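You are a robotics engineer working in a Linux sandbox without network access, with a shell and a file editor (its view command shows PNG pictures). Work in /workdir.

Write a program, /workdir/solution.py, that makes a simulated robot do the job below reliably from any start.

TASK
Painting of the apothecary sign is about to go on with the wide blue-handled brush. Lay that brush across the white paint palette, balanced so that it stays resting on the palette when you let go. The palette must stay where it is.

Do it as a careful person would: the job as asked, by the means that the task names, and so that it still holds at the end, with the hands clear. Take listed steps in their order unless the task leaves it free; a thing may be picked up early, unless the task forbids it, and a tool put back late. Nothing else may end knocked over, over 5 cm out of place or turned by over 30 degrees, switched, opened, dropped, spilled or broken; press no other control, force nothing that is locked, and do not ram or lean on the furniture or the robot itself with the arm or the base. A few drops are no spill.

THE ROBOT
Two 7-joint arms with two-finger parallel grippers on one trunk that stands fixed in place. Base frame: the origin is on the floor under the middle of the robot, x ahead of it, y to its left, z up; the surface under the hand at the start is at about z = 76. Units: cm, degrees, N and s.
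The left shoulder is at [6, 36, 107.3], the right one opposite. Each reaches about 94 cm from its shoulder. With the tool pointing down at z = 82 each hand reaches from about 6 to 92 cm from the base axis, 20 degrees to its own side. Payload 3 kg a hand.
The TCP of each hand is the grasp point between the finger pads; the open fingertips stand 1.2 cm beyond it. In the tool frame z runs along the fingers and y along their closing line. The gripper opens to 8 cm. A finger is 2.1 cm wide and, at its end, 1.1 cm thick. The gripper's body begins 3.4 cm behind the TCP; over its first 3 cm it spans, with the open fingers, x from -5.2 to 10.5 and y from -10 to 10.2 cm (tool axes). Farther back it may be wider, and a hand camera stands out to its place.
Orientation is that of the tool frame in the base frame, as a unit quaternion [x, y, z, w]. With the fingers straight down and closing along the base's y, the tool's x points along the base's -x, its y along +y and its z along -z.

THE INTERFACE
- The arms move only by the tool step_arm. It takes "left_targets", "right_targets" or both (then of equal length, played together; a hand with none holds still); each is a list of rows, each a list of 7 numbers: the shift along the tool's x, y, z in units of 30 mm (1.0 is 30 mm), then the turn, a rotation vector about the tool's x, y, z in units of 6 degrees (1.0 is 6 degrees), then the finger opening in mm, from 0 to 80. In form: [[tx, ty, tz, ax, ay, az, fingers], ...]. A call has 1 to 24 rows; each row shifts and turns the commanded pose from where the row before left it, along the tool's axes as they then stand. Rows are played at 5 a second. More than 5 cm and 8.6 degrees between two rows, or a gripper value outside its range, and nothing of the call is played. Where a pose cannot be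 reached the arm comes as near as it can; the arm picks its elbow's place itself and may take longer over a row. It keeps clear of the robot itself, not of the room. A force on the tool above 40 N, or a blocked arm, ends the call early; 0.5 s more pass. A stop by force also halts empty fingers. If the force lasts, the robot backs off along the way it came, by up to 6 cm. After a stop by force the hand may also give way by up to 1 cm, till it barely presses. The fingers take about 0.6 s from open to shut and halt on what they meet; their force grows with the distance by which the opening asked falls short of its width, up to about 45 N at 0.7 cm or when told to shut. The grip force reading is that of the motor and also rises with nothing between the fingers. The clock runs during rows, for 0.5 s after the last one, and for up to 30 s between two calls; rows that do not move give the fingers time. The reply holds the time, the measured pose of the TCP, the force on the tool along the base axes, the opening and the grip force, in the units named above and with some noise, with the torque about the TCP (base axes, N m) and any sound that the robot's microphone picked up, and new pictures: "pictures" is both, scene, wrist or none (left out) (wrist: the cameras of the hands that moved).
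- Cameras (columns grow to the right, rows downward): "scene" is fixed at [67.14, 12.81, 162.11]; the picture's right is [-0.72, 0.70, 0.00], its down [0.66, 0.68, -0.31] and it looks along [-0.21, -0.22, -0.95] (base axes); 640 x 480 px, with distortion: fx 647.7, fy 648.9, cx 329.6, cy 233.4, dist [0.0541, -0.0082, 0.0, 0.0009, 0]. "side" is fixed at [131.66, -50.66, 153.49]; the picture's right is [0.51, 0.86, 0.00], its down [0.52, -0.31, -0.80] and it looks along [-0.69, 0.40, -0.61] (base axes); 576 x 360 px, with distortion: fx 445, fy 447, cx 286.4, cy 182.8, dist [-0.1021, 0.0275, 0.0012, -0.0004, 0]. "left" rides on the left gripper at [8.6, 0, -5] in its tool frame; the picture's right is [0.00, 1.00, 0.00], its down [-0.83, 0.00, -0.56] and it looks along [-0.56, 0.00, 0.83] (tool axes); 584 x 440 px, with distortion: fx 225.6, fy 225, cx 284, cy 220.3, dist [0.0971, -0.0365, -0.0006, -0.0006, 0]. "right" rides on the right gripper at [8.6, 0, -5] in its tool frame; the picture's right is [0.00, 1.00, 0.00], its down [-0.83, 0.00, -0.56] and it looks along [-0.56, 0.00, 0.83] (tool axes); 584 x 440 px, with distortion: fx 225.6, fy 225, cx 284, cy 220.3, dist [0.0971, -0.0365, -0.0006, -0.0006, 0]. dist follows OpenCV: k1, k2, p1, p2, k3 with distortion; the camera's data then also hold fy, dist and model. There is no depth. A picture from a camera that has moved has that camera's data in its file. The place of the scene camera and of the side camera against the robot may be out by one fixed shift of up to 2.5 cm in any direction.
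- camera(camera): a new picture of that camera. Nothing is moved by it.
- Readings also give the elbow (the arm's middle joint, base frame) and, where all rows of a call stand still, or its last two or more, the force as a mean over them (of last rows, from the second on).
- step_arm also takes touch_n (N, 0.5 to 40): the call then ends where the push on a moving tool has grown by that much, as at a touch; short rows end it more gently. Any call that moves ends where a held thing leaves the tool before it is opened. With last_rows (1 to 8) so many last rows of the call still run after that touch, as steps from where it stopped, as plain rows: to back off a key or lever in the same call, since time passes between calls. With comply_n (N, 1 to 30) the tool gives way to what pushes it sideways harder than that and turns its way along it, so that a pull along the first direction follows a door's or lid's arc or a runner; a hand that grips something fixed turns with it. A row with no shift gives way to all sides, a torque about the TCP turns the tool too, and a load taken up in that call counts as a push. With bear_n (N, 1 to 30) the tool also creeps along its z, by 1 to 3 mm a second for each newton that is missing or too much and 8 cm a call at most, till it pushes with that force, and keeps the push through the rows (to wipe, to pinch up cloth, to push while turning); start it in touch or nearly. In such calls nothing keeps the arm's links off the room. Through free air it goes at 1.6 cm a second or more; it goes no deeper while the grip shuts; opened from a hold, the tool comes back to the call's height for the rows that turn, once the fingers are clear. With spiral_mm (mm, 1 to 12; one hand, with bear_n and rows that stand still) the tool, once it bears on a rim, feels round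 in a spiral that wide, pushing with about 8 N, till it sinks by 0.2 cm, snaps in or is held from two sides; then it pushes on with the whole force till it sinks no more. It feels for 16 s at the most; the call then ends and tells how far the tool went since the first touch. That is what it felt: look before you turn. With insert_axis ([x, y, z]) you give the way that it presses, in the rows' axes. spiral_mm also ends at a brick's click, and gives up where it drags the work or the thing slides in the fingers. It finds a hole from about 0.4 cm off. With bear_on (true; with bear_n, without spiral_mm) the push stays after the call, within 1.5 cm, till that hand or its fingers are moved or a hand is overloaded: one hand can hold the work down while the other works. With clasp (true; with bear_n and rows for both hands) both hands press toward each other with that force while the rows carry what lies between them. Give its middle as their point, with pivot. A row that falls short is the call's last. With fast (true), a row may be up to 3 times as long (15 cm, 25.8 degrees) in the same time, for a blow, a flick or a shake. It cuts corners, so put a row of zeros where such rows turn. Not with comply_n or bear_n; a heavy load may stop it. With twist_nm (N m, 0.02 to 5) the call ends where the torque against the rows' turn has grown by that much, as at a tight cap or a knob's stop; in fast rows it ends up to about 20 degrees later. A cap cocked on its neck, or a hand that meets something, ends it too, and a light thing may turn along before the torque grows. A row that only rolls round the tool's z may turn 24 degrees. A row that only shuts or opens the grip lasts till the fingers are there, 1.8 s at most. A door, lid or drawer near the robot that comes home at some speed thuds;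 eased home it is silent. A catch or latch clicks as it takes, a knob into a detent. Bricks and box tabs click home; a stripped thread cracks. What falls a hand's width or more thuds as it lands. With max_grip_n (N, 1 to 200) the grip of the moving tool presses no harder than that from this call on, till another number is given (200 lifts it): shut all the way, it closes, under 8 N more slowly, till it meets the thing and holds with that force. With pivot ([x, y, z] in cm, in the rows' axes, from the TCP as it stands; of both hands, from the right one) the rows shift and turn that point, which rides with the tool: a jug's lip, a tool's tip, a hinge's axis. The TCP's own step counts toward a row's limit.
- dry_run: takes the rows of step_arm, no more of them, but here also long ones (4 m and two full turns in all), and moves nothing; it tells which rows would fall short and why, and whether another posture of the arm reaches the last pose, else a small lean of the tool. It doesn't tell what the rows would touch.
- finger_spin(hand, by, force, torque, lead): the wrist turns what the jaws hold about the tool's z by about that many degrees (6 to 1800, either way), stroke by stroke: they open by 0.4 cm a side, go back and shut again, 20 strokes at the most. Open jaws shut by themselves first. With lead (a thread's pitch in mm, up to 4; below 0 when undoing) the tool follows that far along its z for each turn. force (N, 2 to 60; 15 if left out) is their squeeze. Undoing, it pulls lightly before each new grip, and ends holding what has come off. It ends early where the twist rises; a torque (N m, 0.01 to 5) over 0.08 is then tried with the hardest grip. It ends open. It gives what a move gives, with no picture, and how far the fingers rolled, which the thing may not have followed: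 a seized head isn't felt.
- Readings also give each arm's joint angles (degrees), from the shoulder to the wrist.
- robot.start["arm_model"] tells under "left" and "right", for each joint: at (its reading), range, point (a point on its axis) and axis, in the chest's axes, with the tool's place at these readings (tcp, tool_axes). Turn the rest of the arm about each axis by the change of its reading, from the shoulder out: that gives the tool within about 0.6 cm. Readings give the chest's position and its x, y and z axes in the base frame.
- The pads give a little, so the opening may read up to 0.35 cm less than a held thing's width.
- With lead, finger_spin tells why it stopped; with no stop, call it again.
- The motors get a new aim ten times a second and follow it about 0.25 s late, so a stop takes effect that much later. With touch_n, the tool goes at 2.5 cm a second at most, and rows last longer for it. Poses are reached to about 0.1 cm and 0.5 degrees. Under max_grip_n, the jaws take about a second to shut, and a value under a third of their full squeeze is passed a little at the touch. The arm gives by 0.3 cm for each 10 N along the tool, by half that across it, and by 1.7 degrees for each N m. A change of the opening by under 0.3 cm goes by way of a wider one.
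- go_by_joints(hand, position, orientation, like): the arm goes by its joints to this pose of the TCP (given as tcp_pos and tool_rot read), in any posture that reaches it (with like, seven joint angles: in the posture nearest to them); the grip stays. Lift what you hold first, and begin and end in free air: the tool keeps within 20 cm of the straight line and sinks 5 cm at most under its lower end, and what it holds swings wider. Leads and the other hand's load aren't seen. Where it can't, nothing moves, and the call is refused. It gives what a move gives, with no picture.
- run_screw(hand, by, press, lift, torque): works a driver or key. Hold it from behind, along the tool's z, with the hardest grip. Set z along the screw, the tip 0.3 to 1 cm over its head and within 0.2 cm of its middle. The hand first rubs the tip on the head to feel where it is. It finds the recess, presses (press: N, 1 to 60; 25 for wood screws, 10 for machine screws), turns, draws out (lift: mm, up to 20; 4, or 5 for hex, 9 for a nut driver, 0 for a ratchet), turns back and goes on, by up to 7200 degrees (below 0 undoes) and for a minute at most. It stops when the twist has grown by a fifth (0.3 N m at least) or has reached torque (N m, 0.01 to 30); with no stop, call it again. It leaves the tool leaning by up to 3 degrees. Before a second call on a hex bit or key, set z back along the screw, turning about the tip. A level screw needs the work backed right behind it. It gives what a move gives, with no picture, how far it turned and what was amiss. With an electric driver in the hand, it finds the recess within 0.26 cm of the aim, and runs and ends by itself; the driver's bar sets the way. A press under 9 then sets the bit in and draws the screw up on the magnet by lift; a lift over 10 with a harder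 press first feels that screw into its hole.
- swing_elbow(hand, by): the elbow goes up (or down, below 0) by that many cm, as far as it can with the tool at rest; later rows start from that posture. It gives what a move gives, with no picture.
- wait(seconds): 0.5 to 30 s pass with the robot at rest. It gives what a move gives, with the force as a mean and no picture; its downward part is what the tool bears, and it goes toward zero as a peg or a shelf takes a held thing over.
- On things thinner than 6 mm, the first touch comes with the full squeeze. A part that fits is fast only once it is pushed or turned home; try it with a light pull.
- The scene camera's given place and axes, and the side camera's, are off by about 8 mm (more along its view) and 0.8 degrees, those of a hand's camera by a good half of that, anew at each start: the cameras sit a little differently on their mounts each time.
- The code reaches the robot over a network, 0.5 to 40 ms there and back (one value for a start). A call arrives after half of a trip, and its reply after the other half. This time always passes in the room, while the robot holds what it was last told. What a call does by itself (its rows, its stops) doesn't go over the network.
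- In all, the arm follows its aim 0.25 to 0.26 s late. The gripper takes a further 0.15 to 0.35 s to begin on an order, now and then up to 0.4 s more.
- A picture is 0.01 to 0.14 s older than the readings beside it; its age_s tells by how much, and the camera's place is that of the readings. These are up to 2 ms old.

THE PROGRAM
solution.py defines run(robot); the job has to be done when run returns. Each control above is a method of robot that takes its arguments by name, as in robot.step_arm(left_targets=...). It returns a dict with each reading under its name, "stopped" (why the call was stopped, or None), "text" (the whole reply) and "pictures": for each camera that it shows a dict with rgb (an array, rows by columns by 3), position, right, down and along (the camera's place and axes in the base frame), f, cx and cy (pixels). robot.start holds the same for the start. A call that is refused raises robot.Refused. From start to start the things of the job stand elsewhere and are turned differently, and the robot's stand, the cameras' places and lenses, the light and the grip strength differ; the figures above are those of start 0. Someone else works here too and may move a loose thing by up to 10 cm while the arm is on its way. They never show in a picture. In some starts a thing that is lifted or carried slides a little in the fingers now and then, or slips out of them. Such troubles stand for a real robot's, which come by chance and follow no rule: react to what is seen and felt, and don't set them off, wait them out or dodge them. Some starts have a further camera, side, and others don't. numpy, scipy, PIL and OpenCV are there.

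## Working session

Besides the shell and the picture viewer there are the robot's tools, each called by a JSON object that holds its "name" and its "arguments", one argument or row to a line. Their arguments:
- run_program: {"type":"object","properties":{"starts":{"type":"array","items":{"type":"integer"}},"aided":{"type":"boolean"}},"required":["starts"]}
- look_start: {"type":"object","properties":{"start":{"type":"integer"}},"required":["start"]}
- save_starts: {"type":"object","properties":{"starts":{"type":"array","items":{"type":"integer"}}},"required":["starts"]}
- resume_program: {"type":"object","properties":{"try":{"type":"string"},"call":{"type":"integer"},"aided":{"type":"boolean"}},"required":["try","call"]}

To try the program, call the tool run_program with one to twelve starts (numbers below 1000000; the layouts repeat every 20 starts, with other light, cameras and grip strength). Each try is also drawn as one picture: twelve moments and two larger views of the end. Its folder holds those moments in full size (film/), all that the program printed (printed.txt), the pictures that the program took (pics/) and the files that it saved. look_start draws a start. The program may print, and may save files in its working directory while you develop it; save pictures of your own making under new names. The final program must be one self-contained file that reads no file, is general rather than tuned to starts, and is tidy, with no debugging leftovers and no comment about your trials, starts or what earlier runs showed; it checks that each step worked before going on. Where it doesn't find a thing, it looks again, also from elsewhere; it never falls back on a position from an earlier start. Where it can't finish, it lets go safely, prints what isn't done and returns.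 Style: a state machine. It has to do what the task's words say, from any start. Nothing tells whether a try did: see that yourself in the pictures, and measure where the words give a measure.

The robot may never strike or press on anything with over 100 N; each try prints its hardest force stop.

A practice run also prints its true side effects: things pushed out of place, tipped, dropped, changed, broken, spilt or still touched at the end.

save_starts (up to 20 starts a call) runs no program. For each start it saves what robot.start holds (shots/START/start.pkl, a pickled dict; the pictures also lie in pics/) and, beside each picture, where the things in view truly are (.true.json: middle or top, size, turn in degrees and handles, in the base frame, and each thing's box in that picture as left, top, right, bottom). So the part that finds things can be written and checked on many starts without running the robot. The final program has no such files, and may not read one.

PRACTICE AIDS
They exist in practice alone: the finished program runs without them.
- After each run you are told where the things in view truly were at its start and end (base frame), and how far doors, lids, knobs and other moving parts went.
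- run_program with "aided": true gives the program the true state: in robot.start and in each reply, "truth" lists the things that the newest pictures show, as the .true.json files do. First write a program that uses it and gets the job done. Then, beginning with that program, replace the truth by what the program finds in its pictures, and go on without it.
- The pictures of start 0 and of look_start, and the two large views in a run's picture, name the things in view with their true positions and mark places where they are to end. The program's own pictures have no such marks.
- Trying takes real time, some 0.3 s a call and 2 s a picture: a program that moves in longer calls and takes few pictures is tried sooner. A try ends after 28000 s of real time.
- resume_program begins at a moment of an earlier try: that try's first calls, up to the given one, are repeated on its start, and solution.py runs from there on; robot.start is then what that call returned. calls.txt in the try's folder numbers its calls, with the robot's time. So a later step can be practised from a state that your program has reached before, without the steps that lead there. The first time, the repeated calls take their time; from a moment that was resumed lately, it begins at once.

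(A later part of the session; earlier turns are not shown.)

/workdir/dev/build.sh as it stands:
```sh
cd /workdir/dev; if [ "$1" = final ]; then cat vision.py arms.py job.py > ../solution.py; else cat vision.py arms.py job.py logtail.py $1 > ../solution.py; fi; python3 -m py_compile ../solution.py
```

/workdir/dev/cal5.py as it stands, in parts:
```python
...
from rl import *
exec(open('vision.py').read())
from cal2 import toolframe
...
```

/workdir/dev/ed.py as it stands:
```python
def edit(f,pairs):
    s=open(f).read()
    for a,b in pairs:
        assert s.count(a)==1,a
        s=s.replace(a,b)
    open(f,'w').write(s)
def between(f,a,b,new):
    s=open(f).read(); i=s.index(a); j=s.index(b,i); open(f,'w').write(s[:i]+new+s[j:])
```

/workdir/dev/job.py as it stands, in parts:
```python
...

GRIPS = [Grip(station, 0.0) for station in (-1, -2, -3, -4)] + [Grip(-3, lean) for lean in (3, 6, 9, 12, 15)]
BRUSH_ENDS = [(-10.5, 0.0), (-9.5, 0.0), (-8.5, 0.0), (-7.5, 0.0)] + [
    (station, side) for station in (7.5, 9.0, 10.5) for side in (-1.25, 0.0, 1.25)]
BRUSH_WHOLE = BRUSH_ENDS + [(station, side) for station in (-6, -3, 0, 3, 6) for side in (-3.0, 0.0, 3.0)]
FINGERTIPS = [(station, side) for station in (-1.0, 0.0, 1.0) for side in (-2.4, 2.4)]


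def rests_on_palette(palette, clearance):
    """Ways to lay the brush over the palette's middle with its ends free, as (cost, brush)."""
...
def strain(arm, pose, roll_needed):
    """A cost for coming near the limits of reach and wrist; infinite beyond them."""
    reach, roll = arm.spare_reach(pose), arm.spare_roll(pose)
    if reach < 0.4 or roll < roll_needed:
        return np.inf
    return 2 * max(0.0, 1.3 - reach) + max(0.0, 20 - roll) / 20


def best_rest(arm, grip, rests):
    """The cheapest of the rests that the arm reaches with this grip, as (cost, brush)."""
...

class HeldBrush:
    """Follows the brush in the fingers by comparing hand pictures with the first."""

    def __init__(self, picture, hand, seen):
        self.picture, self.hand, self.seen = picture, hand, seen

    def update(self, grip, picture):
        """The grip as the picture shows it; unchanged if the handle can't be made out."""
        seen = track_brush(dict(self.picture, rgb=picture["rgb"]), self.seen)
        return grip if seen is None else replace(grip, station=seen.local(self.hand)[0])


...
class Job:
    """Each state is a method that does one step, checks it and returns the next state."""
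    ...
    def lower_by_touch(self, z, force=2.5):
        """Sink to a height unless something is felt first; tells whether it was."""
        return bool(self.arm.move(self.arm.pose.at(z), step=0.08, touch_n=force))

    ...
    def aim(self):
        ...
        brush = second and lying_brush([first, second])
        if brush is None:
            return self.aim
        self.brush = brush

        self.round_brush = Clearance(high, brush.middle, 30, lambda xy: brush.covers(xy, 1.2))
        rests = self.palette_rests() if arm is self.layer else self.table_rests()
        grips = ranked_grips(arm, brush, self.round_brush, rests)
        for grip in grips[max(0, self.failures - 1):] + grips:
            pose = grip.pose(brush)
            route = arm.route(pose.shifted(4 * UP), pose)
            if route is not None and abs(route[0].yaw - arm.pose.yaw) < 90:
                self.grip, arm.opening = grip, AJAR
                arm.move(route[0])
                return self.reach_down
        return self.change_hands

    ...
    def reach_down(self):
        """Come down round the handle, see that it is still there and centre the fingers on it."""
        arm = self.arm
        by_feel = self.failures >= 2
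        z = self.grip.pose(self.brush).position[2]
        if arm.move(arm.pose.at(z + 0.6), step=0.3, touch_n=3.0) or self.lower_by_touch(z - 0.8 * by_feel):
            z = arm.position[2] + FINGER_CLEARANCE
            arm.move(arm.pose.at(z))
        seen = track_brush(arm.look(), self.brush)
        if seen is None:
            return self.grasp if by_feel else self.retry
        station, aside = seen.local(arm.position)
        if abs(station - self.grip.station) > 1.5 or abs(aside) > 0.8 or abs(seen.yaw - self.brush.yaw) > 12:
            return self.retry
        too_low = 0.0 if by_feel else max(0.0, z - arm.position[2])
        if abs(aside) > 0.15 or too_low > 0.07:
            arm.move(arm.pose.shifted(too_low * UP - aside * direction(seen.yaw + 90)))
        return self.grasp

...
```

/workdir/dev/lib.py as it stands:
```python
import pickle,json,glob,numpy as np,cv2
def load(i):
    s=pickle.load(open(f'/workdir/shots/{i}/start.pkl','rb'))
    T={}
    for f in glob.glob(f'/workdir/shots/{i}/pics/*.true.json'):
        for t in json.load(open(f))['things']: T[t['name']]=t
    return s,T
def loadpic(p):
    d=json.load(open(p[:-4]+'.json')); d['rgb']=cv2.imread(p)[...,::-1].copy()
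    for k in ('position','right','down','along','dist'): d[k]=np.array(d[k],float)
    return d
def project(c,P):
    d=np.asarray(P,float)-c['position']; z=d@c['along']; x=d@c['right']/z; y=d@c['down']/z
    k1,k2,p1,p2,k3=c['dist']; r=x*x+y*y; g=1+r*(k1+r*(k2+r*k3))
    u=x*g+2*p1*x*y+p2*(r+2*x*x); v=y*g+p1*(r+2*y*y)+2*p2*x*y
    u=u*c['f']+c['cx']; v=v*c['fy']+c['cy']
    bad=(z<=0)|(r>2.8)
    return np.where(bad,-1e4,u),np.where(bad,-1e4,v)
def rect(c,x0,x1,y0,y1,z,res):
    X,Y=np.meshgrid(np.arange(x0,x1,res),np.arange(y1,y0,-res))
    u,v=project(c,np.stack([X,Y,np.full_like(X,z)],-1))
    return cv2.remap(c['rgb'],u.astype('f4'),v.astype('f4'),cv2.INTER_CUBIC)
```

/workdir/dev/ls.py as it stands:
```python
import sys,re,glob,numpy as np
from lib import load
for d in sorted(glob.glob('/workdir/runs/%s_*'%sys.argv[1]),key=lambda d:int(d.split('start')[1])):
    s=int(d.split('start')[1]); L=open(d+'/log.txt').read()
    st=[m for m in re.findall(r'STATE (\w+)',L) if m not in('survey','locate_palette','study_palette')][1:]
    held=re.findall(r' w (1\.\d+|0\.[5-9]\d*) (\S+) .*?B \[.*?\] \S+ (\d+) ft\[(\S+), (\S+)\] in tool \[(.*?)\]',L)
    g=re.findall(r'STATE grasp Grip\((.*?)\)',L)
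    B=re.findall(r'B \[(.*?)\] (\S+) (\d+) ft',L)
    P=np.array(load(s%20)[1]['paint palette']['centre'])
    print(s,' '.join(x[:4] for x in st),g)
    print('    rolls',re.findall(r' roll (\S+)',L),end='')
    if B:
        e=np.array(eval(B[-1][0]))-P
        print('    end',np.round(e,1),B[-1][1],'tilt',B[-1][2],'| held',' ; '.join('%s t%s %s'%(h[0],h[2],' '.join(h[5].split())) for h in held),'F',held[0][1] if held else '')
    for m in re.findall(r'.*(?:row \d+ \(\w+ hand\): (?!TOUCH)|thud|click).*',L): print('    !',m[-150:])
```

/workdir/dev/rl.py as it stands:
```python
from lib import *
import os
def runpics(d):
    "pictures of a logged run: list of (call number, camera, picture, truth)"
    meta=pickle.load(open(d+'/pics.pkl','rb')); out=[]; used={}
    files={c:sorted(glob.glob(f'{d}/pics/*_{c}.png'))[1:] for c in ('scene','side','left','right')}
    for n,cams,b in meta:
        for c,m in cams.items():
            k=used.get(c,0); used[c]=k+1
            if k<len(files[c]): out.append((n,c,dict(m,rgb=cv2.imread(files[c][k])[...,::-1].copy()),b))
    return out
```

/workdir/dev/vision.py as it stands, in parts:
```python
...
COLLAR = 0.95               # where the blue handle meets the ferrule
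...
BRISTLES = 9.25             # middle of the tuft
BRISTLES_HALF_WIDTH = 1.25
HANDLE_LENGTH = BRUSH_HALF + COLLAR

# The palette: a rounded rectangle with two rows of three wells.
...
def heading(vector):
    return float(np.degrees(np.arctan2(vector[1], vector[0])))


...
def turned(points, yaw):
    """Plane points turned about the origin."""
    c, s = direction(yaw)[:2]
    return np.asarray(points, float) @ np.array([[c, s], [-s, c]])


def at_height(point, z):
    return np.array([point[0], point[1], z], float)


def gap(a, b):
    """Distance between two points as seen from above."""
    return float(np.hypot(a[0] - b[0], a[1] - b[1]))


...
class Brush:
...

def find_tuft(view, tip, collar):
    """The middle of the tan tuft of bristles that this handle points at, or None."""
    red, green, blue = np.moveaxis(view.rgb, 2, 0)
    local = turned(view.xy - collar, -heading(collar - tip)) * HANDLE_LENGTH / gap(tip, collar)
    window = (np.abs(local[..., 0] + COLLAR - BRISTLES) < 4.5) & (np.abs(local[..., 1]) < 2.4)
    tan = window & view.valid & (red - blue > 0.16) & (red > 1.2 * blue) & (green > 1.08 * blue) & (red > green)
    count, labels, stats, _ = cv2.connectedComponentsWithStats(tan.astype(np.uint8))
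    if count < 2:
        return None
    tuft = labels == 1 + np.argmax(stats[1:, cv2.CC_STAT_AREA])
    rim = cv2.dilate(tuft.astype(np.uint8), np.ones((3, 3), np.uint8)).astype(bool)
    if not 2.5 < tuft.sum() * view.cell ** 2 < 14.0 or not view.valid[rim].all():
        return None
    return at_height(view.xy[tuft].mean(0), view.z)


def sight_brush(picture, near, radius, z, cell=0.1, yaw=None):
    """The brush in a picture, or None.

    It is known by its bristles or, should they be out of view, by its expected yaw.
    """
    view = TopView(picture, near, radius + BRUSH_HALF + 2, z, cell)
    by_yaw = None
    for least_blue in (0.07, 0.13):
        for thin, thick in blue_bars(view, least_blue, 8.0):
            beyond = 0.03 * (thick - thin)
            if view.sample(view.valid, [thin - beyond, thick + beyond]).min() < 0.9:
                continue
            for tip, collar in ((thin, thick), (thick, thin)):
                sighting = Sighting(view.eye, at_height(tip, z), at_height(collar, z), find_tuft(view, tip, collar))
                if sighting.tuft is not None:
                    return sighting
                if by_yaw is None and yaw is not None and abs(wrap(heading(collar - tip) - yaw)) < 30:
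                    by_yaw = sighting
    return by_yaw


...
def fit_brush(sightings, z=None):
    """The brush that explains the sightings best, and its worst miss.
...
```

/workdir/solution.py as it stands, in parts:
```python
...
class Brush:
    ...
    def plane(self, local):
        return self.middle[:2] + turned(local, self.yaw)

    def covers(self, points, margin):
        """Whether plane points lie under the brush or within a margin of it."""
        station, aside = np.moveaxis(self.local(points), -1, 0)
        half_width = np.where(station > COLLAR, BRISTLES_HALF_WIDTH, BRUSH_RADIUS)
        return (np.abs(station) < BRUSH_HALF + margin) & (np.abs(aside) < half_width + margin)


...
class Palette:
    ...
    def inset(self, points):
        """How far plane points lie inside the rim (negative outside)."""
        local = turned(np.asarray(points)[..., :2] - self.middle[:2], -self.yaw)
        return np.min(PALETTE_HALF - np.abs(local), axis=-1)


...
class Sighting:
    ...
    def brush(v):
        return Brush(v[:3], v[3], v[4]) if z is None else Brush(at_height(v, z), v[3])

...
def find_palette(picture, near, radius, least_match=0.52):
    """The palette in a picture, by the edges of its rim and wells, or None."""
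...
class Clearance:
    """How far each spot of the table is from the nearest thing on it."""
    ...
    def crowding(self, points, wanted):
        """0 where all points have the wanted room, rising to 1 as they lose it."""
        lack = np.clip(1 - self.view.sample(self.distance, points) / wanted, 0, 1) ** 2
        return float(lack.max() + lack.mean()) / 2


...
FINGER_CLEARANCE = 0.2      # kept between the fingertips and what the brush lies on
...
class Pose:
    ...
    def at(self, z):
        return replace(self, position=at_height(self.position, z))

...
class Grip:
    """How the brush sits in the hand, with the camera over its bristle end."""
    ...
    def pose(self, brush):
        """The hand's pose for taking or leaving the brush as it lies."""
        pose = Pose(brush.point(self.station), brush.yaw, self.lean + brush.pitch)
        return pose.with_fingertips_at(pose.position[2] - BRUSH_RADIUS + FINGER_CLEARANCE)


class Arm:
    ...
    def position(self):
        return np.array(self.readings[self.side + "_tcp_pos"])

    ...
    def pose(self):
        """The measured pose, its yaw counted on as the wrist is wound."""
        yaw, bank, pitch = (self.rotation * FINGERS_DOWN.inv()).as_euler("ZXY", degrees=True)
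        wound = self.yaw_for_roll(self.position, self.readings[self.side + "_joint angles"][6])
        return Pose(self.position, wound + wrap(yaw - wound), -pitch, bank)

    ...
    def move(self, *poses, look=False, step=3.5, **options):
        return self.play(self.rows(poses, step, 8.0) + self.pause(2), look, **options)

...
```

View /workdir/runs/018_start29/film.png

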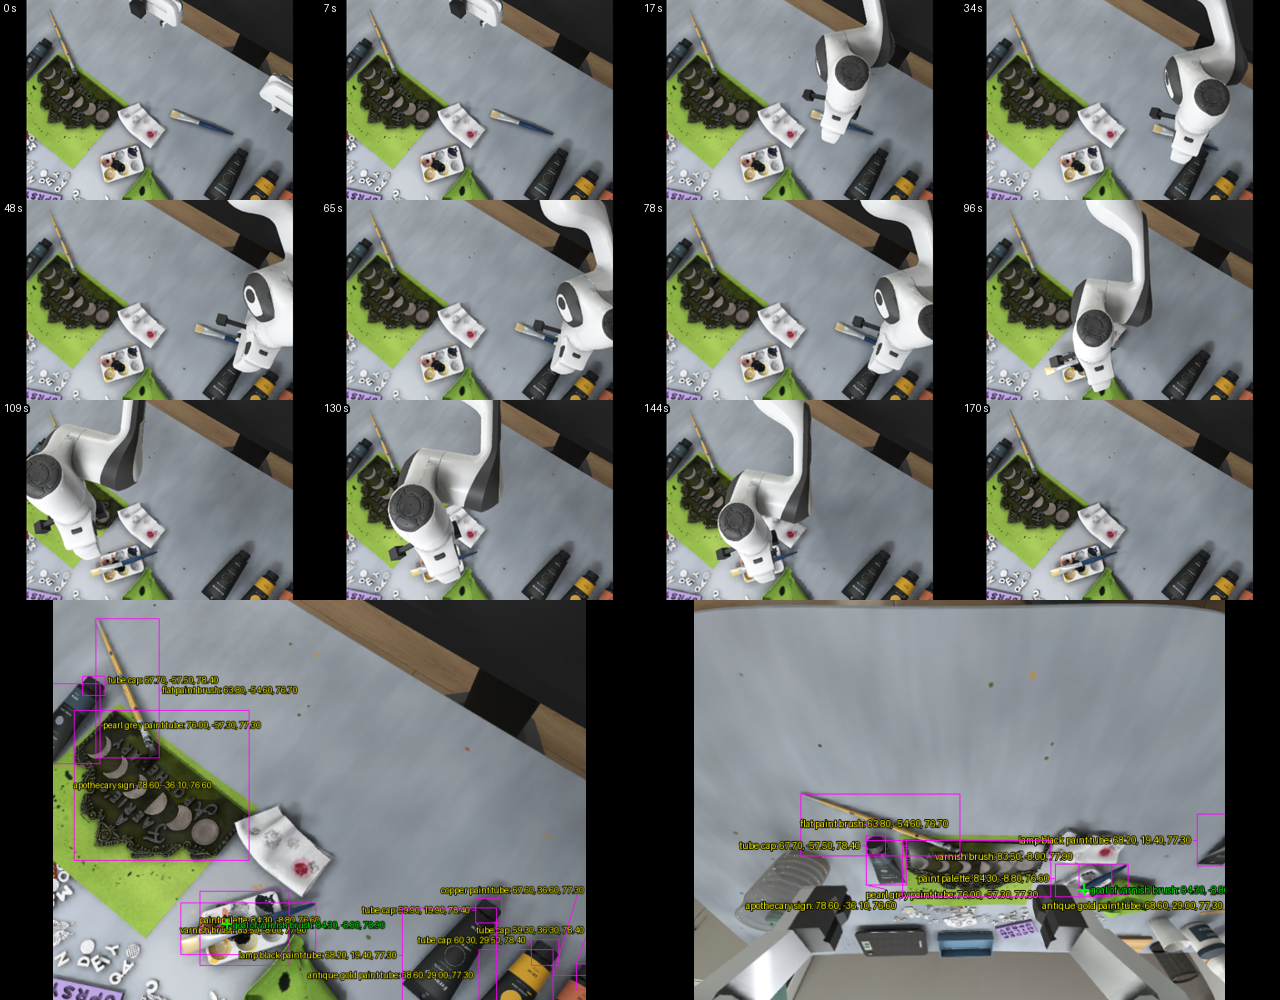

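```bash
cd /workdir/dev; cat > q1.py <<'E'
from rl import *
import sys
sys.path.insert(0,'/workdir')
P={n:(p,b) for n,c,p,b in runpics('/workdir/runs/018_start29')}
ims=[]
for n in (67,68,42,36):
    im=P[n][0]['rgb'].copy(); cv2.putText(im,str(n),(5,25),0,0.8,(255,255,0),2); ims.append(im)
cv2.imwrite('v.png',np.vstack([np.hstack(ims[:2]),np.hstack(ims[2:])])[...,::-1])
E
python3 q1.py; cat ../shots/9/pics/000_scene.true.json | python3 -c "
import json,sys
for t in json.load(sys.stdin)['things']:
    if t['name'] in ('varnish brush','tube cap','lamp black paint tube','paint palette'): print(t)
" | head -5
```

```text
{'name': 'varnish brush', 'centre': [59.0, 4.0, 76.7], 'size': [21.0, 2.5, 1.4], 'yaw': -74.0, 'tilt': 0, 'foot_top_z': [76.0, 77.4], 'box': [337, 126, 357, 274]}
{'name': 'paint palette', 'centre': [84.3, -8.8, 76.6], 'size': [13.1, 14.0, 1.2], 'yaw': -90.0, 'tilt': 0, 'foot_top_z': [76.0, 77.2], 'box': [456, 280, 564, 390]}
{'name': 'tube cap', 'centre': [59.8, 19.2, 78.4], 'size': [3.3, 3.3, 1.9], 'yaw': 93.0, 'tilt': 82, 'foot_top_z': [76.7, 80.2], 'box': [366, 81, 385, 107]}
{'name': 'tube cap', 'centre': [60.3, 29.5, 78.4], 'size': [3.3, 3.3, 1.9], 'yaw': 87.0, 'tilt': 82, 'foot_top_z': [76.7, 80.2], 'box': [385, 14, 405, 42]}
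{'name': 'lamp black paint tube', 'centre': [68.1, 19.6, 77.3], 'size': [6.8, 4.3, 17.0], 'yaw': 93.0, 'tilt': 82, 'foot_top_z': [74.0, 80.5], 'box': [380, 80, 494, 143]}
```

View /workdir/dev/v.png

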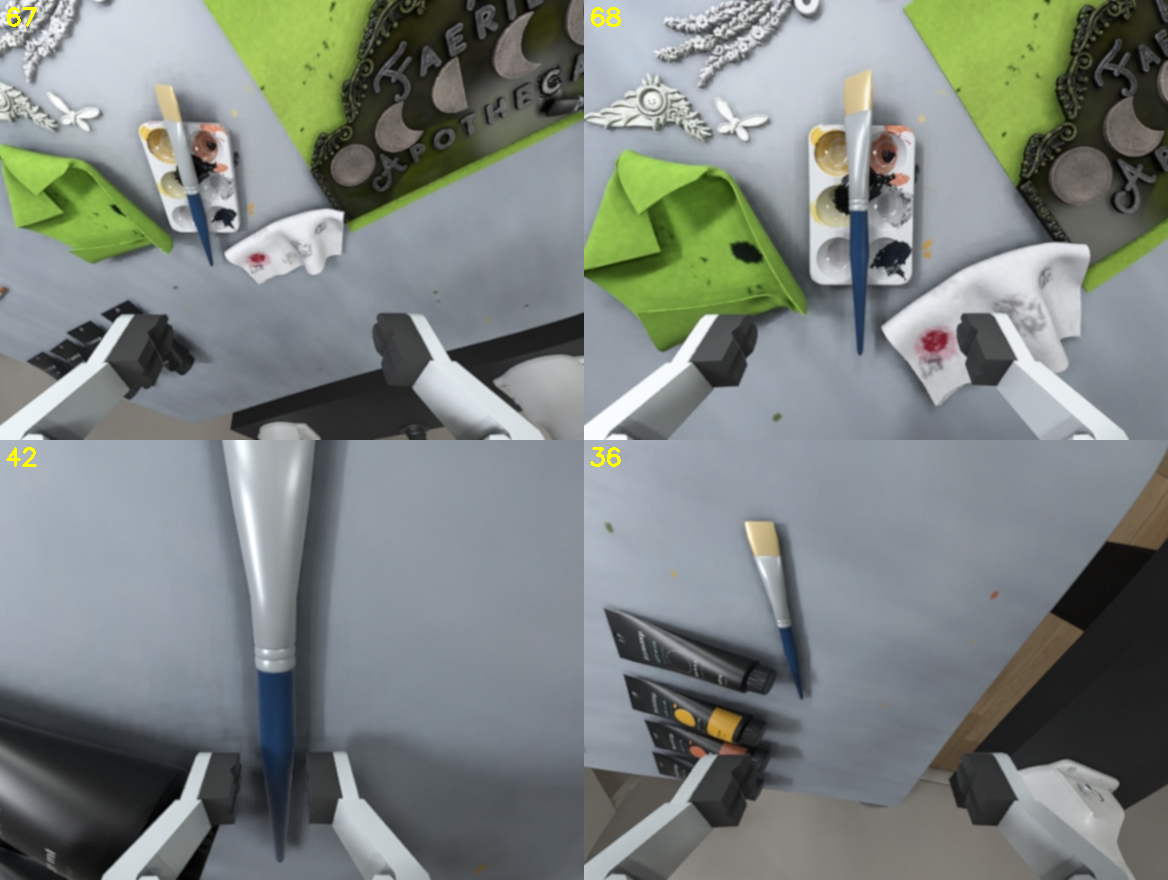

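```bash
cd /workdir/dev; cp vision.py vision_v3.py; cp job.py job_v3.py; cp arms.py arms_v3.py
cat > q2.py <<'E'
from rl import *
import vision as V
P={n:(p,b) for n,c,p,b in runpics('/workdir/runs/018_start29')}
for n in (67,68,72,76):
    p,b=P[n]; B=V.Brush(np.array(b['centre']),b['yaw'])
    s=V.sight_brush(p,b['centre'],8,77.9,yaw=b['yaw'])
    print(n,'tip',B.local(s.tip).round(1),'collar',B.local(s.collar).round(1),'tuft',B.local(s.tuft).round(1))
E
python3 q2.py
python3 - <<'E'
from ed import *
between('vision.py','def find_tuft','def sight_brush','''def find_tuft(view, tip, collar):
    """The middle of the tan tuft of bristles that this handle points at, or None."""
    red, green, blue = np.moveaxis(view.rgb, 2, 0)
    local = turned(view.xy - collar, -heading(collar - tip)) * HANDLE_LENGTH / gap(tip, collar)
    along, across = local[..., 0] + COLLAR - BRISTLES, local[..., 1]
    window = view.valid & (np.abs(along) < 4.5) & (np.abs(across) < 2.4)
    tan = window & (red - blue > 0.16) & (red > 1.2 * blue) & (green > 1.08 * blue) & (red > green)
    count, labels = cv2.connectedComponents(tan.astype(np.uint8))
    best = (1.0, None)
    for label in range(1, count):
        tuft = labels == label
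        tuft &= along > along[tuft].max() - TUFT_LENGTH      # leaves out tan paint beside the ferrule
        rim = cv2.dilate(tuft.astype(np.uint8), np.ones((3, 3), np.uint8)).astype(bool)
        misfit = np.hypot(along[tuft].mean() / 3.5, across[tuft].mean() / 1.2)
        if misfit < best[0] and 1.5 < tuft.sum() * view.cell ** 2 < 14.0 and view.valid[rim].all():
            best = (misfit, at_height(view.xy[tuft].mean(0), view.z))
    return best[1]


''')
edit('vision.py',[('BRISTLES_HALF_WIDTH = 1.25\n','BRISTLES_HALF_WIDTH = 1.25\nTUFT_LENGTH = 3.0\n')])
E
cat ed.py; grep -n "def sight_brush" vision.py; python3 q2.py; ls -d ../runs/*/ | wc -l; ls ../runs/*/pics.pkl | wc -l; nproc
```

```text
67 tip [-11.2   1.1] collar [0.2 1. ] tuft [5.7 2.6]
68 tip [-11.4   0.6] collar [0.5 0.5] tuft [9.5 0.4]
72 tip [-11.6   0.8] collar [0.3 0.6] tuft [5.8 2.3]
76 tip [-11.6   0.9] collar [0.2 0.8] tuft [5.7 2.4]
def edit(f,pairs):
    s=open(f).read()
    for a,b in pairs:
        assert s.count(a)==1,a
        s=s.replace(a,b)
    open(f,'w').write(s)
def between(f,a,b,new):
    s=open(f).read(); i=s.index(a); j=s.index(b,i); open(f,'w').write(s[:i]+new+s[j:])
224:def sight_brush(picture, near, radius, z, cell=0.1, yaw=None):
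67 tip [-11.2   1.1] collar [0.2 1. ] tuft [9.2 0.9]
68 tip [-11.4   0.6] collar [0.5 0.5] tuft [9.5 0.4]
88
83
2Traceback (most recent call last):
  File "/workdir/dev/q2.py", line 7, in <module>
    print(n,'tip',B.local(s.tip).round(1),'collar',B.local(s.collar).round(1),'tuft',B.local(s.tuft).round(1))
                                                                                     ~~~~~~~^^^^^^^^
  File "/workdir/dev/vision.py", line 78, in local
    return turned(np.asarray(points)[..., :2] - self.middle[:2], -self.yaw)
                  ~~~~~~~~~~~~~~~~~~^^^^^^^^^
IndexError: too many indices for array: array is 0-dimensional, but 1 were indexed
```

```bash
cd /workdir/dev; cat > tuft_reg.py <<'E'
from rl import *
import vision as N, vision_v3 as O, sys, multiprocessing as mp
cv2.setNumThreads(1)
def one(d):
    out=[]
    try: pics=runpics(d)
    except Exception as e: return out
    for n,c,p,b in pics:
        if not b: continue
        if c in('left','right') and p['position'][2]-b['centre'][2]<11: continue
        if b['centre'][2]>80: continue
        r=[]
        for V in (O,N):
            B=V.Brush(np.array(b['centre']),b['yaw'])
            s=V.sight_brush(p,b['centre'],8,b['centre'][2],0.1 if c in('left','right') else 0.15,yaw=b['yaw'])
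            if s is None: r.append('none')
            elif s.tuft is None: r.append('notuft')
            else: r.append(V.fit_brush([s],b['centre'][2])[1])
        out.append((d[-14:],n,c,b['centre'][2],*r))
    return out
if __name__=='__main__':
    ds=sorted(os.path.dirname(f) for f in glob.glob('/workdir/runs/*/pics.pkl'))
    with mp.Pool(2) as P: R=sum(P.map(one,ds),[])
    pickle.dump(R,open('tuft_reg.pkl','wb'))
    from collections import Counter
    k=lambda v: v if isinstance(v,str) else 'ok' if v<0.3 else 'meh' if v<0.5 else 'bad'
    print(len(R),Counter((r[2] in('left','right'),k(r[4]),k(r[5])) for r in R))
    for r in R:
        if k(r[4])!=k(r[5]) or k(r[5])=='bad': print(r)
E
time python3 tuft_reg.py | cut -c1-600 | head -70
```

```text
1433 Counter({(True, 'ok', 'ok'): 769, (True, 'notuft', 'notuft'): 226, (False, 'ok', 'ok'): 167, (True, 'none', 'none'): 81, (False, 'none', 'none'): 80, (True, 'meh', 'meh'): 67, (True, 'bad', 'notuft'): 20, (True, 'bad', 'ok'): 8, (True, 'bad', 'bad'): 5, (True, 'notuft', 'ok'): 3, (True, 'meh', 'ok'): 2, (False, 'bad', 'notuft'): 1, (False, 'meh', 'meh'): 1, (True, 'ok', 'bad'): 1, (False, 'notuft', 'notuft'): 1, (True, 'ok', 'meh'): 1})
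('uns/005_start4', 8, 'side', 76.7, 1.3979006294562277, 'notuft')
('ns/013_start59', 66, 'right', 76.7, 1.1372320561485303, 'notuft')
('ns/013_start59', 113, 'right', 76.7, 1.1577246831941574, 'notuft')
('ns/014_start66', 91, 'right', 78.1, 0.3131461105120812, 0.29288961507126554)
('ns/014_start68', 23, 'right', 77.4, 'notuft', 0.2626805588477705)
('ns/014_start68', 27, 'right', 77.4, 'notuft', 0.24021183182081296)
('ns/015_start60', 135, 'right', 77.9, 0.16539457756124057, 0.6841948051127706)
('ns/015_start62', 82, 'right', 77.6, 0.7903055953104264, 'notuft')
('ns/015_start62', 85, 'right', 77.6, 0.8026397176979615, 'notuft')
('ns/015_start62', 88, 'right', 77.6, 0.5094838799836053, 0.5094838799836053)
('ns/015_start62', 124, 'right', 77.4, 0.5659670151483837, 'notuft')
('ns/015_start64', 69, 'right', 77.4, 0.6472599310796638, 0.8639349350206542)
('ns/015_start64', 93, 'right', 77.3, 0.5205985090223959, 0.5578641691614543)
('ns/015_start70', 71, 'right', 77.6, 1.2092496441164342, 'notuft')
('ns/016_start74', 135, 'right', 77.5, 1.2465750648673048, 'notuft')
('ns/016_start74', 195, 'right', 77.4, 0.502104036502158, 'notuft')
('ns/016_start75', 90, 'right', 77.1, 0.5565626079297424, 0.5565626079297424)
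('ns/017_start64', 80, 'right', 77.4, 0.8346319494708239, 'notuft')
('ns/017_start66', 177, 'right', 77.4, 'notuft', 0.2477578389775794)
('ns/017_start74', 131, 'right', 77.4, 1.3643540148008033, 'notuft')
('ns/017_start78', 67, 'right', 77.5, 0.6032117414042627, 'notuft')
('ns/017_start78', 70, 'right', 77.5, 0.5632251996245792, 0.037048380960044966)
('ns/017_start78', 77, 'right', 77.5, 0.5612600890283361, 0.016193341807678934)
('ns/017_start78', 91, 'right', 77.3, 0.6319093267746269, 'notuft')
('ns/018_start29', 20, 'right', 76.7, 0.26286213144683035, 0.300462136990063)
('ns/018_start29', 31, 'right', 76.7, 0.7123590048813333, 0.7123590048813333)
('ns/018_start29', 67, 'right', 77.9, 1.3574689035430205, 0.21754556543872683)
('ns/018_start29', 71, 'right', 77.9, 1.374529800535432, 0.2133246866570177)
('ns/018_start29', 72, 'right', 77.9, 1.4097306577281008, 'notuft')
('ns/018_start29', 76, 'right', 77.9, 1.3292349843967597, 'notuft')
('ns/018_start29', 79, 'right', 77.9, 1.3845651080327657, 0.2192093666893089)
('ns/018_start29', 80, 'right', 77.9, 1.4129859049823326, 'notuft')
('ns/018_start29', 84, 'right', 77.9, 1.3025764811363394, 'notuft')
('ns/018_start29', 87, 'right', 77.9, 1.396192576172306, 0.21837920145062817)
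('ns/018_start29', 88, 'right', 77.9, 1.3973819388853244, 'notuft')
('ns/018_start29', 92, 'right', 77.9, 1.3320833133888066, 'notuft')
('ns/018_start29', 95, 'right', 77.9, 1.3916383971955657, 0.21969637653331123)
('ns/018_start29', 100, 'right', 77.9, 1.3258019307513487, 'notuft')
('ns/018_start29', 103, 'right', 77.9, 1.3878422223913398, 0.21508038641839702)
('ns/018_start29', 104, 'right', 77.9, 1.4084845284618985, 'notuft')
('ns/018_start37', 28, 'right', 77.9, 0.36042298680953816, 0.19053552440308583)
real	2m31.796s
user	4m9.004s
sys	0m38.719s
```

```bash
cd /workdir/dev; diff job_v2.py job.py | grep -n -i -E "roll|bank" | head -30; diff vision_v2.py vision.py | grep '^<' | head -60; cat hook_roll.py; for r in 010 011 012 013; do python3 ls.py $r 2>/dev/null | grep -o "tilt [0-9]* | held.*" | grep -E "t(1[0-9]|[2-9][0-9])|tilt [1-9][0-9]" | cut -c1-260; done
```

```text
3:< MOST_BANK = 28.0
15:< def ranked_grips(arm, brush, roll, clearance, rests):
19:<     grips = [Grip(station, lean, -np.clip(roll, -MOST_BANK, MOST_BANK)) for station, lean in GRIPS]
31:<         self.roll = 0.0             # of the brush about its axis, where that is known
38:<         """Let go of the brush; a banked hand first makes room for its lower finger."""
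40:<         if abs(arm.pose.bank) > 5:
43:<         self.roll = 0.0
57:<         grips = ranked_grips(arm, brush, self.roll, self.round_brush, rests)
77:<         self.roll = 0.0
79:<         route = arm.route(replace(pose, bank=0.0).shifted(aside).at(CARRY_Z), pose)
96:<         if second.tuft is not None and abs(second.roll()) > 20 and self.visits["check"] <= 3:
97:<             self.roll = second.roll()
< PALETTE_HALF = np.array([6.22, 4.08])
< WELL_RADIUS = 1.75
< WELLS = [(a, b) for a in (-4.15, 0.0, 4.15) for b in (-1.88, 1.88)]
<     scale: float            # its size as seen over its true size
<     tuft: np.ndarray | None     # all its points
< 
<     def roll(self):
<         """How far the brush's left edge is tipped up; seen endwise, that slants the tuft."""
<         yaw = heading(self.collar - self.tip)
<         station, aside = turned(self.tuft[:, :2], -yaw).T
<         slant = np.polyfit(aside, station, 1)[0]
<         sight = self.tuft.mean(0) - self.eye
<         along, across = turned(sight[:2], -yaw) / -sight[2]
<         return float(np.degrees(np.arctan(slant / (along - slant * across))))
<         bristles = None if self.tuft is None else self.tuft.mean(0)
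<                                              (bristles, BRISTLES, 0.2, 1.0)):
<     """The points of the tan tuft of bristles that this handle points at, or None."""
<     window = (np.abs(local[..., 0] + COLLAR - BRISTLES) < 4.5) & (np.abs(local[..., 1]) < 2.4)
<     tan = window & view.valid & (red - blue > 0.16) & (red > 1.2 * blue) & (green > 1.08 * blue) & (red > green)
<     count, labels, stats, _ = cv2.connectedComponentsWithStats(tan.astype(np.uint8))
<     if count < 2:
<         return None
<     tuft = labels == 1 + np.argmax(stats[1:, cv2.CC_STAT_AREA])
<     rim = cv2.dilate(tuft.astype(np.uint8), np.ones((3, 3), np.uint8)).astype(bool)
<     if not 2.5 < tuft.sum() * view.cell ** 2 < 14.0 or not view.valid[rim].all():
<         return None
<     return np.c_[view.xy[tuft], np.full(tuft.sum(), view.z)]
<     Where they put it level on the table or on the palette, it takes that known height.
<     for z in (TABLE_Z + BRUSH_RADIUS, TABLE_Z + PALETTE_HEIGHT + BRUSH_RADIUS):
<         if abs(brush.pitch) < 2.5 and -0.8 < brush.middle[2] - z < 0.4:
<             return fit_brush(sightings[-1:], z)[0]
<     return brush
<     palette = Palette(at_height(fit.x, z), wrap(fit.x[2], 180), fit.x[3])
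<     if -fit.fun < least_match or abs(palette.scale - 1) > 0.12 or not is_white(fine, palette):

import random as _r
_orig_lower=Job.lower
def lower(self):
    if not _S.get('did'):
        _S['did']=1; arm=self.arm; sg=_r.choice((-1,1))
        def P(sg):
            p=Pose(self.rest.point(self.grip.station),self.rest.yaw,self.grip.lean,30.0*sg)
            return p.with_fingertips_at(p.position[2]-BRUSH_RADIUS+FINGER_CLEARANCE)
        if arm.spare_reach(P(sg))<0.3: sg=-sg
        _w('HOOK roll',sg); p=P(sg)
        arm.nudge(p.shifted(1.2*UP)); self.lower_by_touch(p.position[2]-0.8); arm.move(arm.pose.shifted(0.25*UP))
        self.back_off(); self.brush=self.rest; self.palette=self.palette
        return self.check
    return _orig_lower(self)
Job.lower=lower
tilt 0 | held 1.27 t0 2.6 -0. 0.7 ; 1.27 t0 2.6 -0. 0.7 ; 1.26 t10 2.6 0. 0.7 ; 1.26 t11 2.6 0. 0.7 F 27.1
tilt 0 | held 1.27 t0 2.3 -0. 0.7 ; 1.28 t0 1.3 -0. 0.7 ; 1.27 t0 1.3 0. 0.7 ; 1.22 t12 1.4 0. 0.7 ; 1.22 t16 1.3 -0. 0.7 F 35.9
tilt 0 | held 1.3 t0 2. 0. 0.8 ; 1.3 t0 2. -0. 0.8 ; 1.27 t17 2.1 0. 0.8 ; 1.27 t17 2. 0. 0.8 F 22.5
tilt 34 | held 1.28 t0 2. -0. 0.7 ; 1.28 t0 2. -0. 0.7 ; 1.28 t0 2. 0. 0.7 ; 1.28 t0 2. -0. 0.7 F 21.9
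tilt 36 | held 1.24 t0 2.4 0. 0.7 ; 1.28 t33 2.3 0. 0.7 ; 1.28 t33 2.3 0. 0.7 ; 1.28 t33 2.3 -0. 0.7 ; 1.28 t33 2.3 0. 0.8 F 40.6
tilt 35 | held 1.3 t0 2.6 -0.1 1.7 ; 1.3 t0 2.7 -0. 1.7 ; 1.26 t1 2.7 0. 1.8 ; 1.26 t1 2.6 0. 1.8 ; 1.26 t1 2.7 -0. 1.8 ; 1.26 t1 2.7 0. 1.8 F 23.1
tilt 36 | held 1.29 t0 2. -0. 0.8 ; 1.29 t0 2. -0. 0.7 ; 1.29 t0 2. 0. 0.7 ; 1.29 t0 1.9 0. 0.7 ; 1.26 t36 2.7 -0. 0.7 ; 1.26 t36 2.6 0. 0.7 ; 1.26 t36 2.7 -0. 0.7 ; 1.26 t8 2.6 -0. 0.7 F 22.2
tilt 1 | held 1.24 t2 2.3 -0. 0.8 ; 1.24 t2 2.3 0. 0.8 ; 1.24 t2 2.3 -0. 0.8 ; 1.24 t2 2.4 -0. 0.8 ; 1.28 t35 2.2 0. 0.7 ; 1.28 t35 2.1 -0. 0.8 ; 1.28 t35 2.2 -0. 0.8 ; 1.28 t7 2.2 -0. 0.7 F 40.5
tilt 36 | held 1.29 t1 1.9 0. 0.8 ; 1.29 t1 1.9 -0. 0.8 ; 1.29 t1 1.9 0.1 0.8 ; 1.29 t1 1.9 0.1 0.8 ; 1.31 t36 2.7 0. 0.7 ; 1.31 t36 2.6 0. 0.7 ; 1.31 t36 2.7 -0.1 0.7 ; 1.26 t36 3. -0. 0.7 ; 1.26 t36 3. 0. 0.7 ; 1.26 t36 2.9 -0. 0.7 ; 1.26 t36 3. 0. 0.7 ; 1.2
tilt 36 | held 1.29 t1 1.3 -0. 0.7 ; 1.29 t1 1.2 -0. 0.7 ; 1.29 t1 1.3 0. 0.6 ; 1.29 t1 1.2 -0. 0.7 ; 1.24 t37 2.3 0.1 0.7 ; 1.24 t37 2.3 0. 0.7 ; 1.24 t37 2.3 0. 0.7 ; 1.2 t35 2.5 0. 0.7 ; 1.2 t35 2.4 0. 0.7 ; 1.2 t36 2.4 0. 0.7 ; 1.2 t35 2.4 0.1 0.7 ; 1.23 t
tilt 36 | held 1.29 t0 1.8 -0. 0.7 ; 1.29 t0 1.7 0. 0.8 ; 1.29 t0 1.8 -0.1 0.8 ; 1.29 t0 1.8 -0. 0.7 ; 1.27 t35 1.9 0.1 0.7 ; 1.27 t35 2. 0. 0.8 ; 1.26 t35 2. 0. 0.8 ; 1.29 t34 1.7 -0. 0.7 ; 1.29 t34 1.7 0. 0.6 ; 1.29 t34 1.6 0. 0.6 ; 1.29 t33 1.6 0. 0.7 ; 1.2
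```

```bash
cd /workdir/dev; sh build.sh final; cp ../solution.py sol.py; sh build.sh; cat > q3.py <<'E'
from rl import *
import sol as V
P={n:(p,b) for n,c,p,b in runpics('/workdir/runs/018_start29')}
ims=[]
for n in (22,36,48):
    p,b=P[n]; B=V.fit_brush([V.sight_brush(p,b['centre'],8,76.7,yaw=b['yaw'])],76.7)[0]
    C=V.Clearance(p,B.middle,30,lambda xy:B.covers(xy,1.2))
    print(n,[round(C.crowding(B.plane(np.add(V.FINGERTIPS,[s,0])),1.2),2) for s in (-1,-2,-3,-4)])
    im=np.clip(C.view.rgb*130,0,255).astype(np.uint8); im[C.distance==0]=im[C.distance==0]//2+np.uint8([120,0,0])
    im=cv2.resize(im,None,fx=2,fy=2)
    for s in (-1,-3):
        for q in B.plane(np.add(V.FINGERTIPS,[s,0])): cv2.circle(im,tuple(((q-C.view.origin)*20).astype(int)),2,(0,255,0) if s==-3 else (255,255,0),-1)
    ims.append(im[400:800,400:800][::-1])
cv2.imwrite('v.png',np.hstack(ims)[...,::-1])
E
python3 q3.py
```

```text
22 [0.75, 0.75, 0.75, 0.77]
36 [0.75, 0.75, 0.75, 0.78]
48 [0.75, 0.75, 0.75, 0.75]
```

View /workdir/dev/v.png

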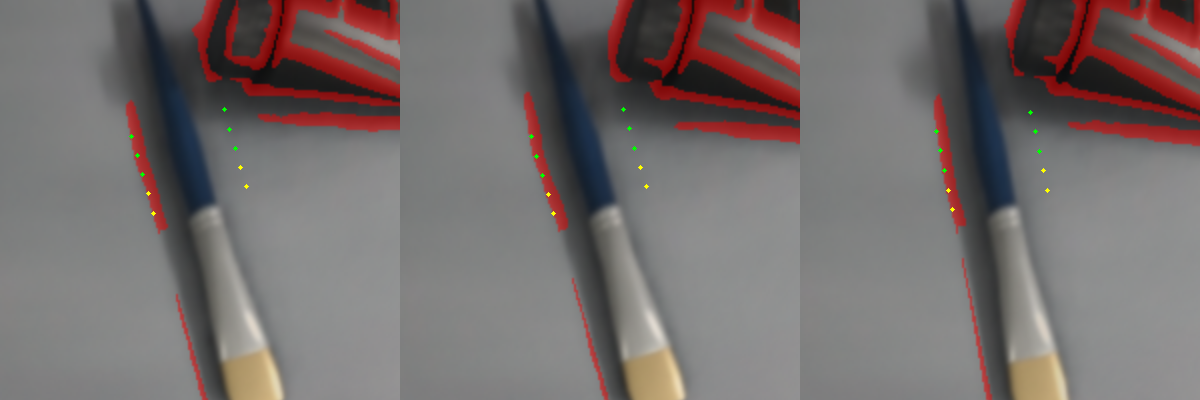

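```bash
cd /workdir/dev; python3 - <<'E'
from ed import *
edit('job.py',[
('GRIPS = [Grip(station, 0.0) for station in (-1, -2, -3, -4)] + [Grip(-3, lean) for lean in (3, 6, 9, 12, 15)]\n',
 'GRIP_STATIONS = (-1, -2, -3, -4)\nGRIP_LEANS = (0, 3, 6, 9, 12, 15)       # a leaning hand reaches farther\n'),
('FINGERTIPS = [(station, side) for station in (-1.0, 0.0, 1.0) for side in (-2.4, 2.4)]\n',
 'FINGERTIPS = np.array([[(station, side) for station in (-1.0, 0.0, 1.0)] for side in (-2.4, 2.4)])\n'),
('for grip in grips[max(0, self.failures - 1):] + grips:','for grip in grips[self.failures:] + grips:'),
('''        z = self.grip.pose(self.brush).position[2]
        if arm.move(arm.pose.at(z + 0.6), step=0.3, touch_n=3.0) or self.lower_by_touch(z - 0.8 * by_feel):
            z = arm.position[2] + FINGER_CLEARANCE
''','''        z = self.grip.pose(self.brush).position[2]
        if arm.move(arm.pose.at(z + 0.6), step=0.3, touch_n=3.0) or self.lower_by_touch(z - 0.8 * by_feel):
            if arm.position[2] > z + 0.5 and not by_feel:       # something is in the fingers' way
                return self.retry
            z = arm.position[2] + FINGER_CLEARANCE
'''),
])
between('job.py','def ranked_grips','class HeldBrush','''def best_grip(arm, brush, station, rests):
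    """The grip at this station that suits both the brush and a rest best, as (cost, grip)."""
    best = (np.inf, None)
    for lean in GRIP_LEANS:
        grip = Grip(station, lean)
        cost = lean / 8 + strain(arm, grip.pose(brush), -np.inf)
        if cost < best[0]:
            cost += min(best_rest(arm, grip, rests)[0], 30.0)
        if cost < best[0]:
            best = (cost, grip)
    return best


def ranked_grips(arm, brush, clearance, rests):
    """A grip for each station at which the arm can take the brush, the best first."""
    options = []
    for station in GRIP_STATIONS:
        cost, grip = best_grip(arm, brush, station, rests)
        crowding = sum(clearance.crowding(brush.plane(finger + [station, 0]), 2.0) for finger in FINGERTIPS)
        if grip is not None:
            options.append((cost + (station + 2) ** 2 / 4 + 2 * crowding, grip))
    return [grip for _, grip in sorted(options, key=lambda option: option[0])]


''')
E
sh build.sh final; cp ../solution.py sol.py; sh build.sh
cat > q4.py <<'E'
from rl import *
import sol as V, time
class R:
    def __init__(s,st): s.start=st
for d,ns in (('018_start29',(9,22,36)),('018_start21',(9,)),('018_start31',(9,)),('018_start33',(9,)),('018_start24',(9,)),('018_start28',(9,)),('018_start37',(9,))):
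    s=int(d.split('start')[1]); st,T=load(s)
    J=V.Job(R(st)); arm=J.arms[1]
    L=[(n,p,b) for n,c,p,b in runpics('/workdir/runs/'+d) if c=='right']
    P={n:(p,b) for n,p,b in L}
    pal=V.find_palette(L[0][1],T['paint palette']['centre'],5)
    RP=V.Clearance(L[0][1],pal.middle,24,lambda xy: pal.inset(xy)>-1.6)
    rests=V.rests_on_palette(pal,RP)
    for n in ns:
        if n not in P: n=L[1][0]
        p,b=P[n]; B=V.fit_brush([V.sight_brush(p,b['centre'],8,76.7,yaw=b['yaw'])],76.7)[0]
        C=V.Clearance(p,B.middle,30,lambda xy:B.covers(xy,1.2))
        t=time.time(); g=V.ranked_grips(arm,B,C,rests); t=time.time()-t
        print(d,n,'%.1fs'%t,[(x.station,x.lean,round(V.best_rest(arm,x,rests)[0],1)) for x in g])
E
python3 q4.py
```

```text
018_start29 9 1.4s [(-3, 15, np.float64(0.9)), (-2, 15, np.float64(1.5)), (-4, 12, np.float64(0.9)), (-1, 15, np.float64(2.5))]
018_start29 22 1.4s [(-3, 15, np.float64(0.9)), (-2, 15, np.float64(1.5)), (-4, 12, np.float64(0.9)), (-1, 15, np.float64(2.5))]
018_start29 36 1.4s [(-3, 15, np.float64(0.9)), (-2, 15, np.float64(1.5)), (-4, 12, np.float64(0.9)), (-1, 15, np.float64(2.5))]
018_start21 9 0.6s [(-3, 12, np.float64(0.5)), (-2, 15, np.float64(0.6)), (-4, 9, np.float64(0.5)), (-1, 15, np.float64(1.1))]
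018_start31 9 2.3s [(-3, 12, np.float64(1.1)), (-4, 9, np.float64(1.0)), (-2, 15, np.float64(1.3)), (-1, 15, np.float64(2.1))]
018_start33 9 0.6s [(-3, 12, np.float64(0.5)), (-2, 15, np.float64(0.5)), (-4, 9, np.float64(0.5)), (-1, 15, np.float64(1.1))]
018_start24 10 0.0s [(-1, 0, np.float64(0.4)), (-2, 0, np.float64(0.4)), (-3, 0, np.float64(0.4)), (-4, 0, np.float64(0.4))]
018_start28 10 0.0s [(-1, 0, np.float64(0.2)), (-2, 0, np.float64(0.5)), (-3, 0, np.float64(0.5)), (-4, 0, np.float64(0.5))]
018_start37 9 0.1s [(-2, 0, np.float64(2.8)), (-1, 0, np.float64(2.6)), (-3, 0, np.float64(2.8)), (-4, 0, np.float64(2.8))]
```

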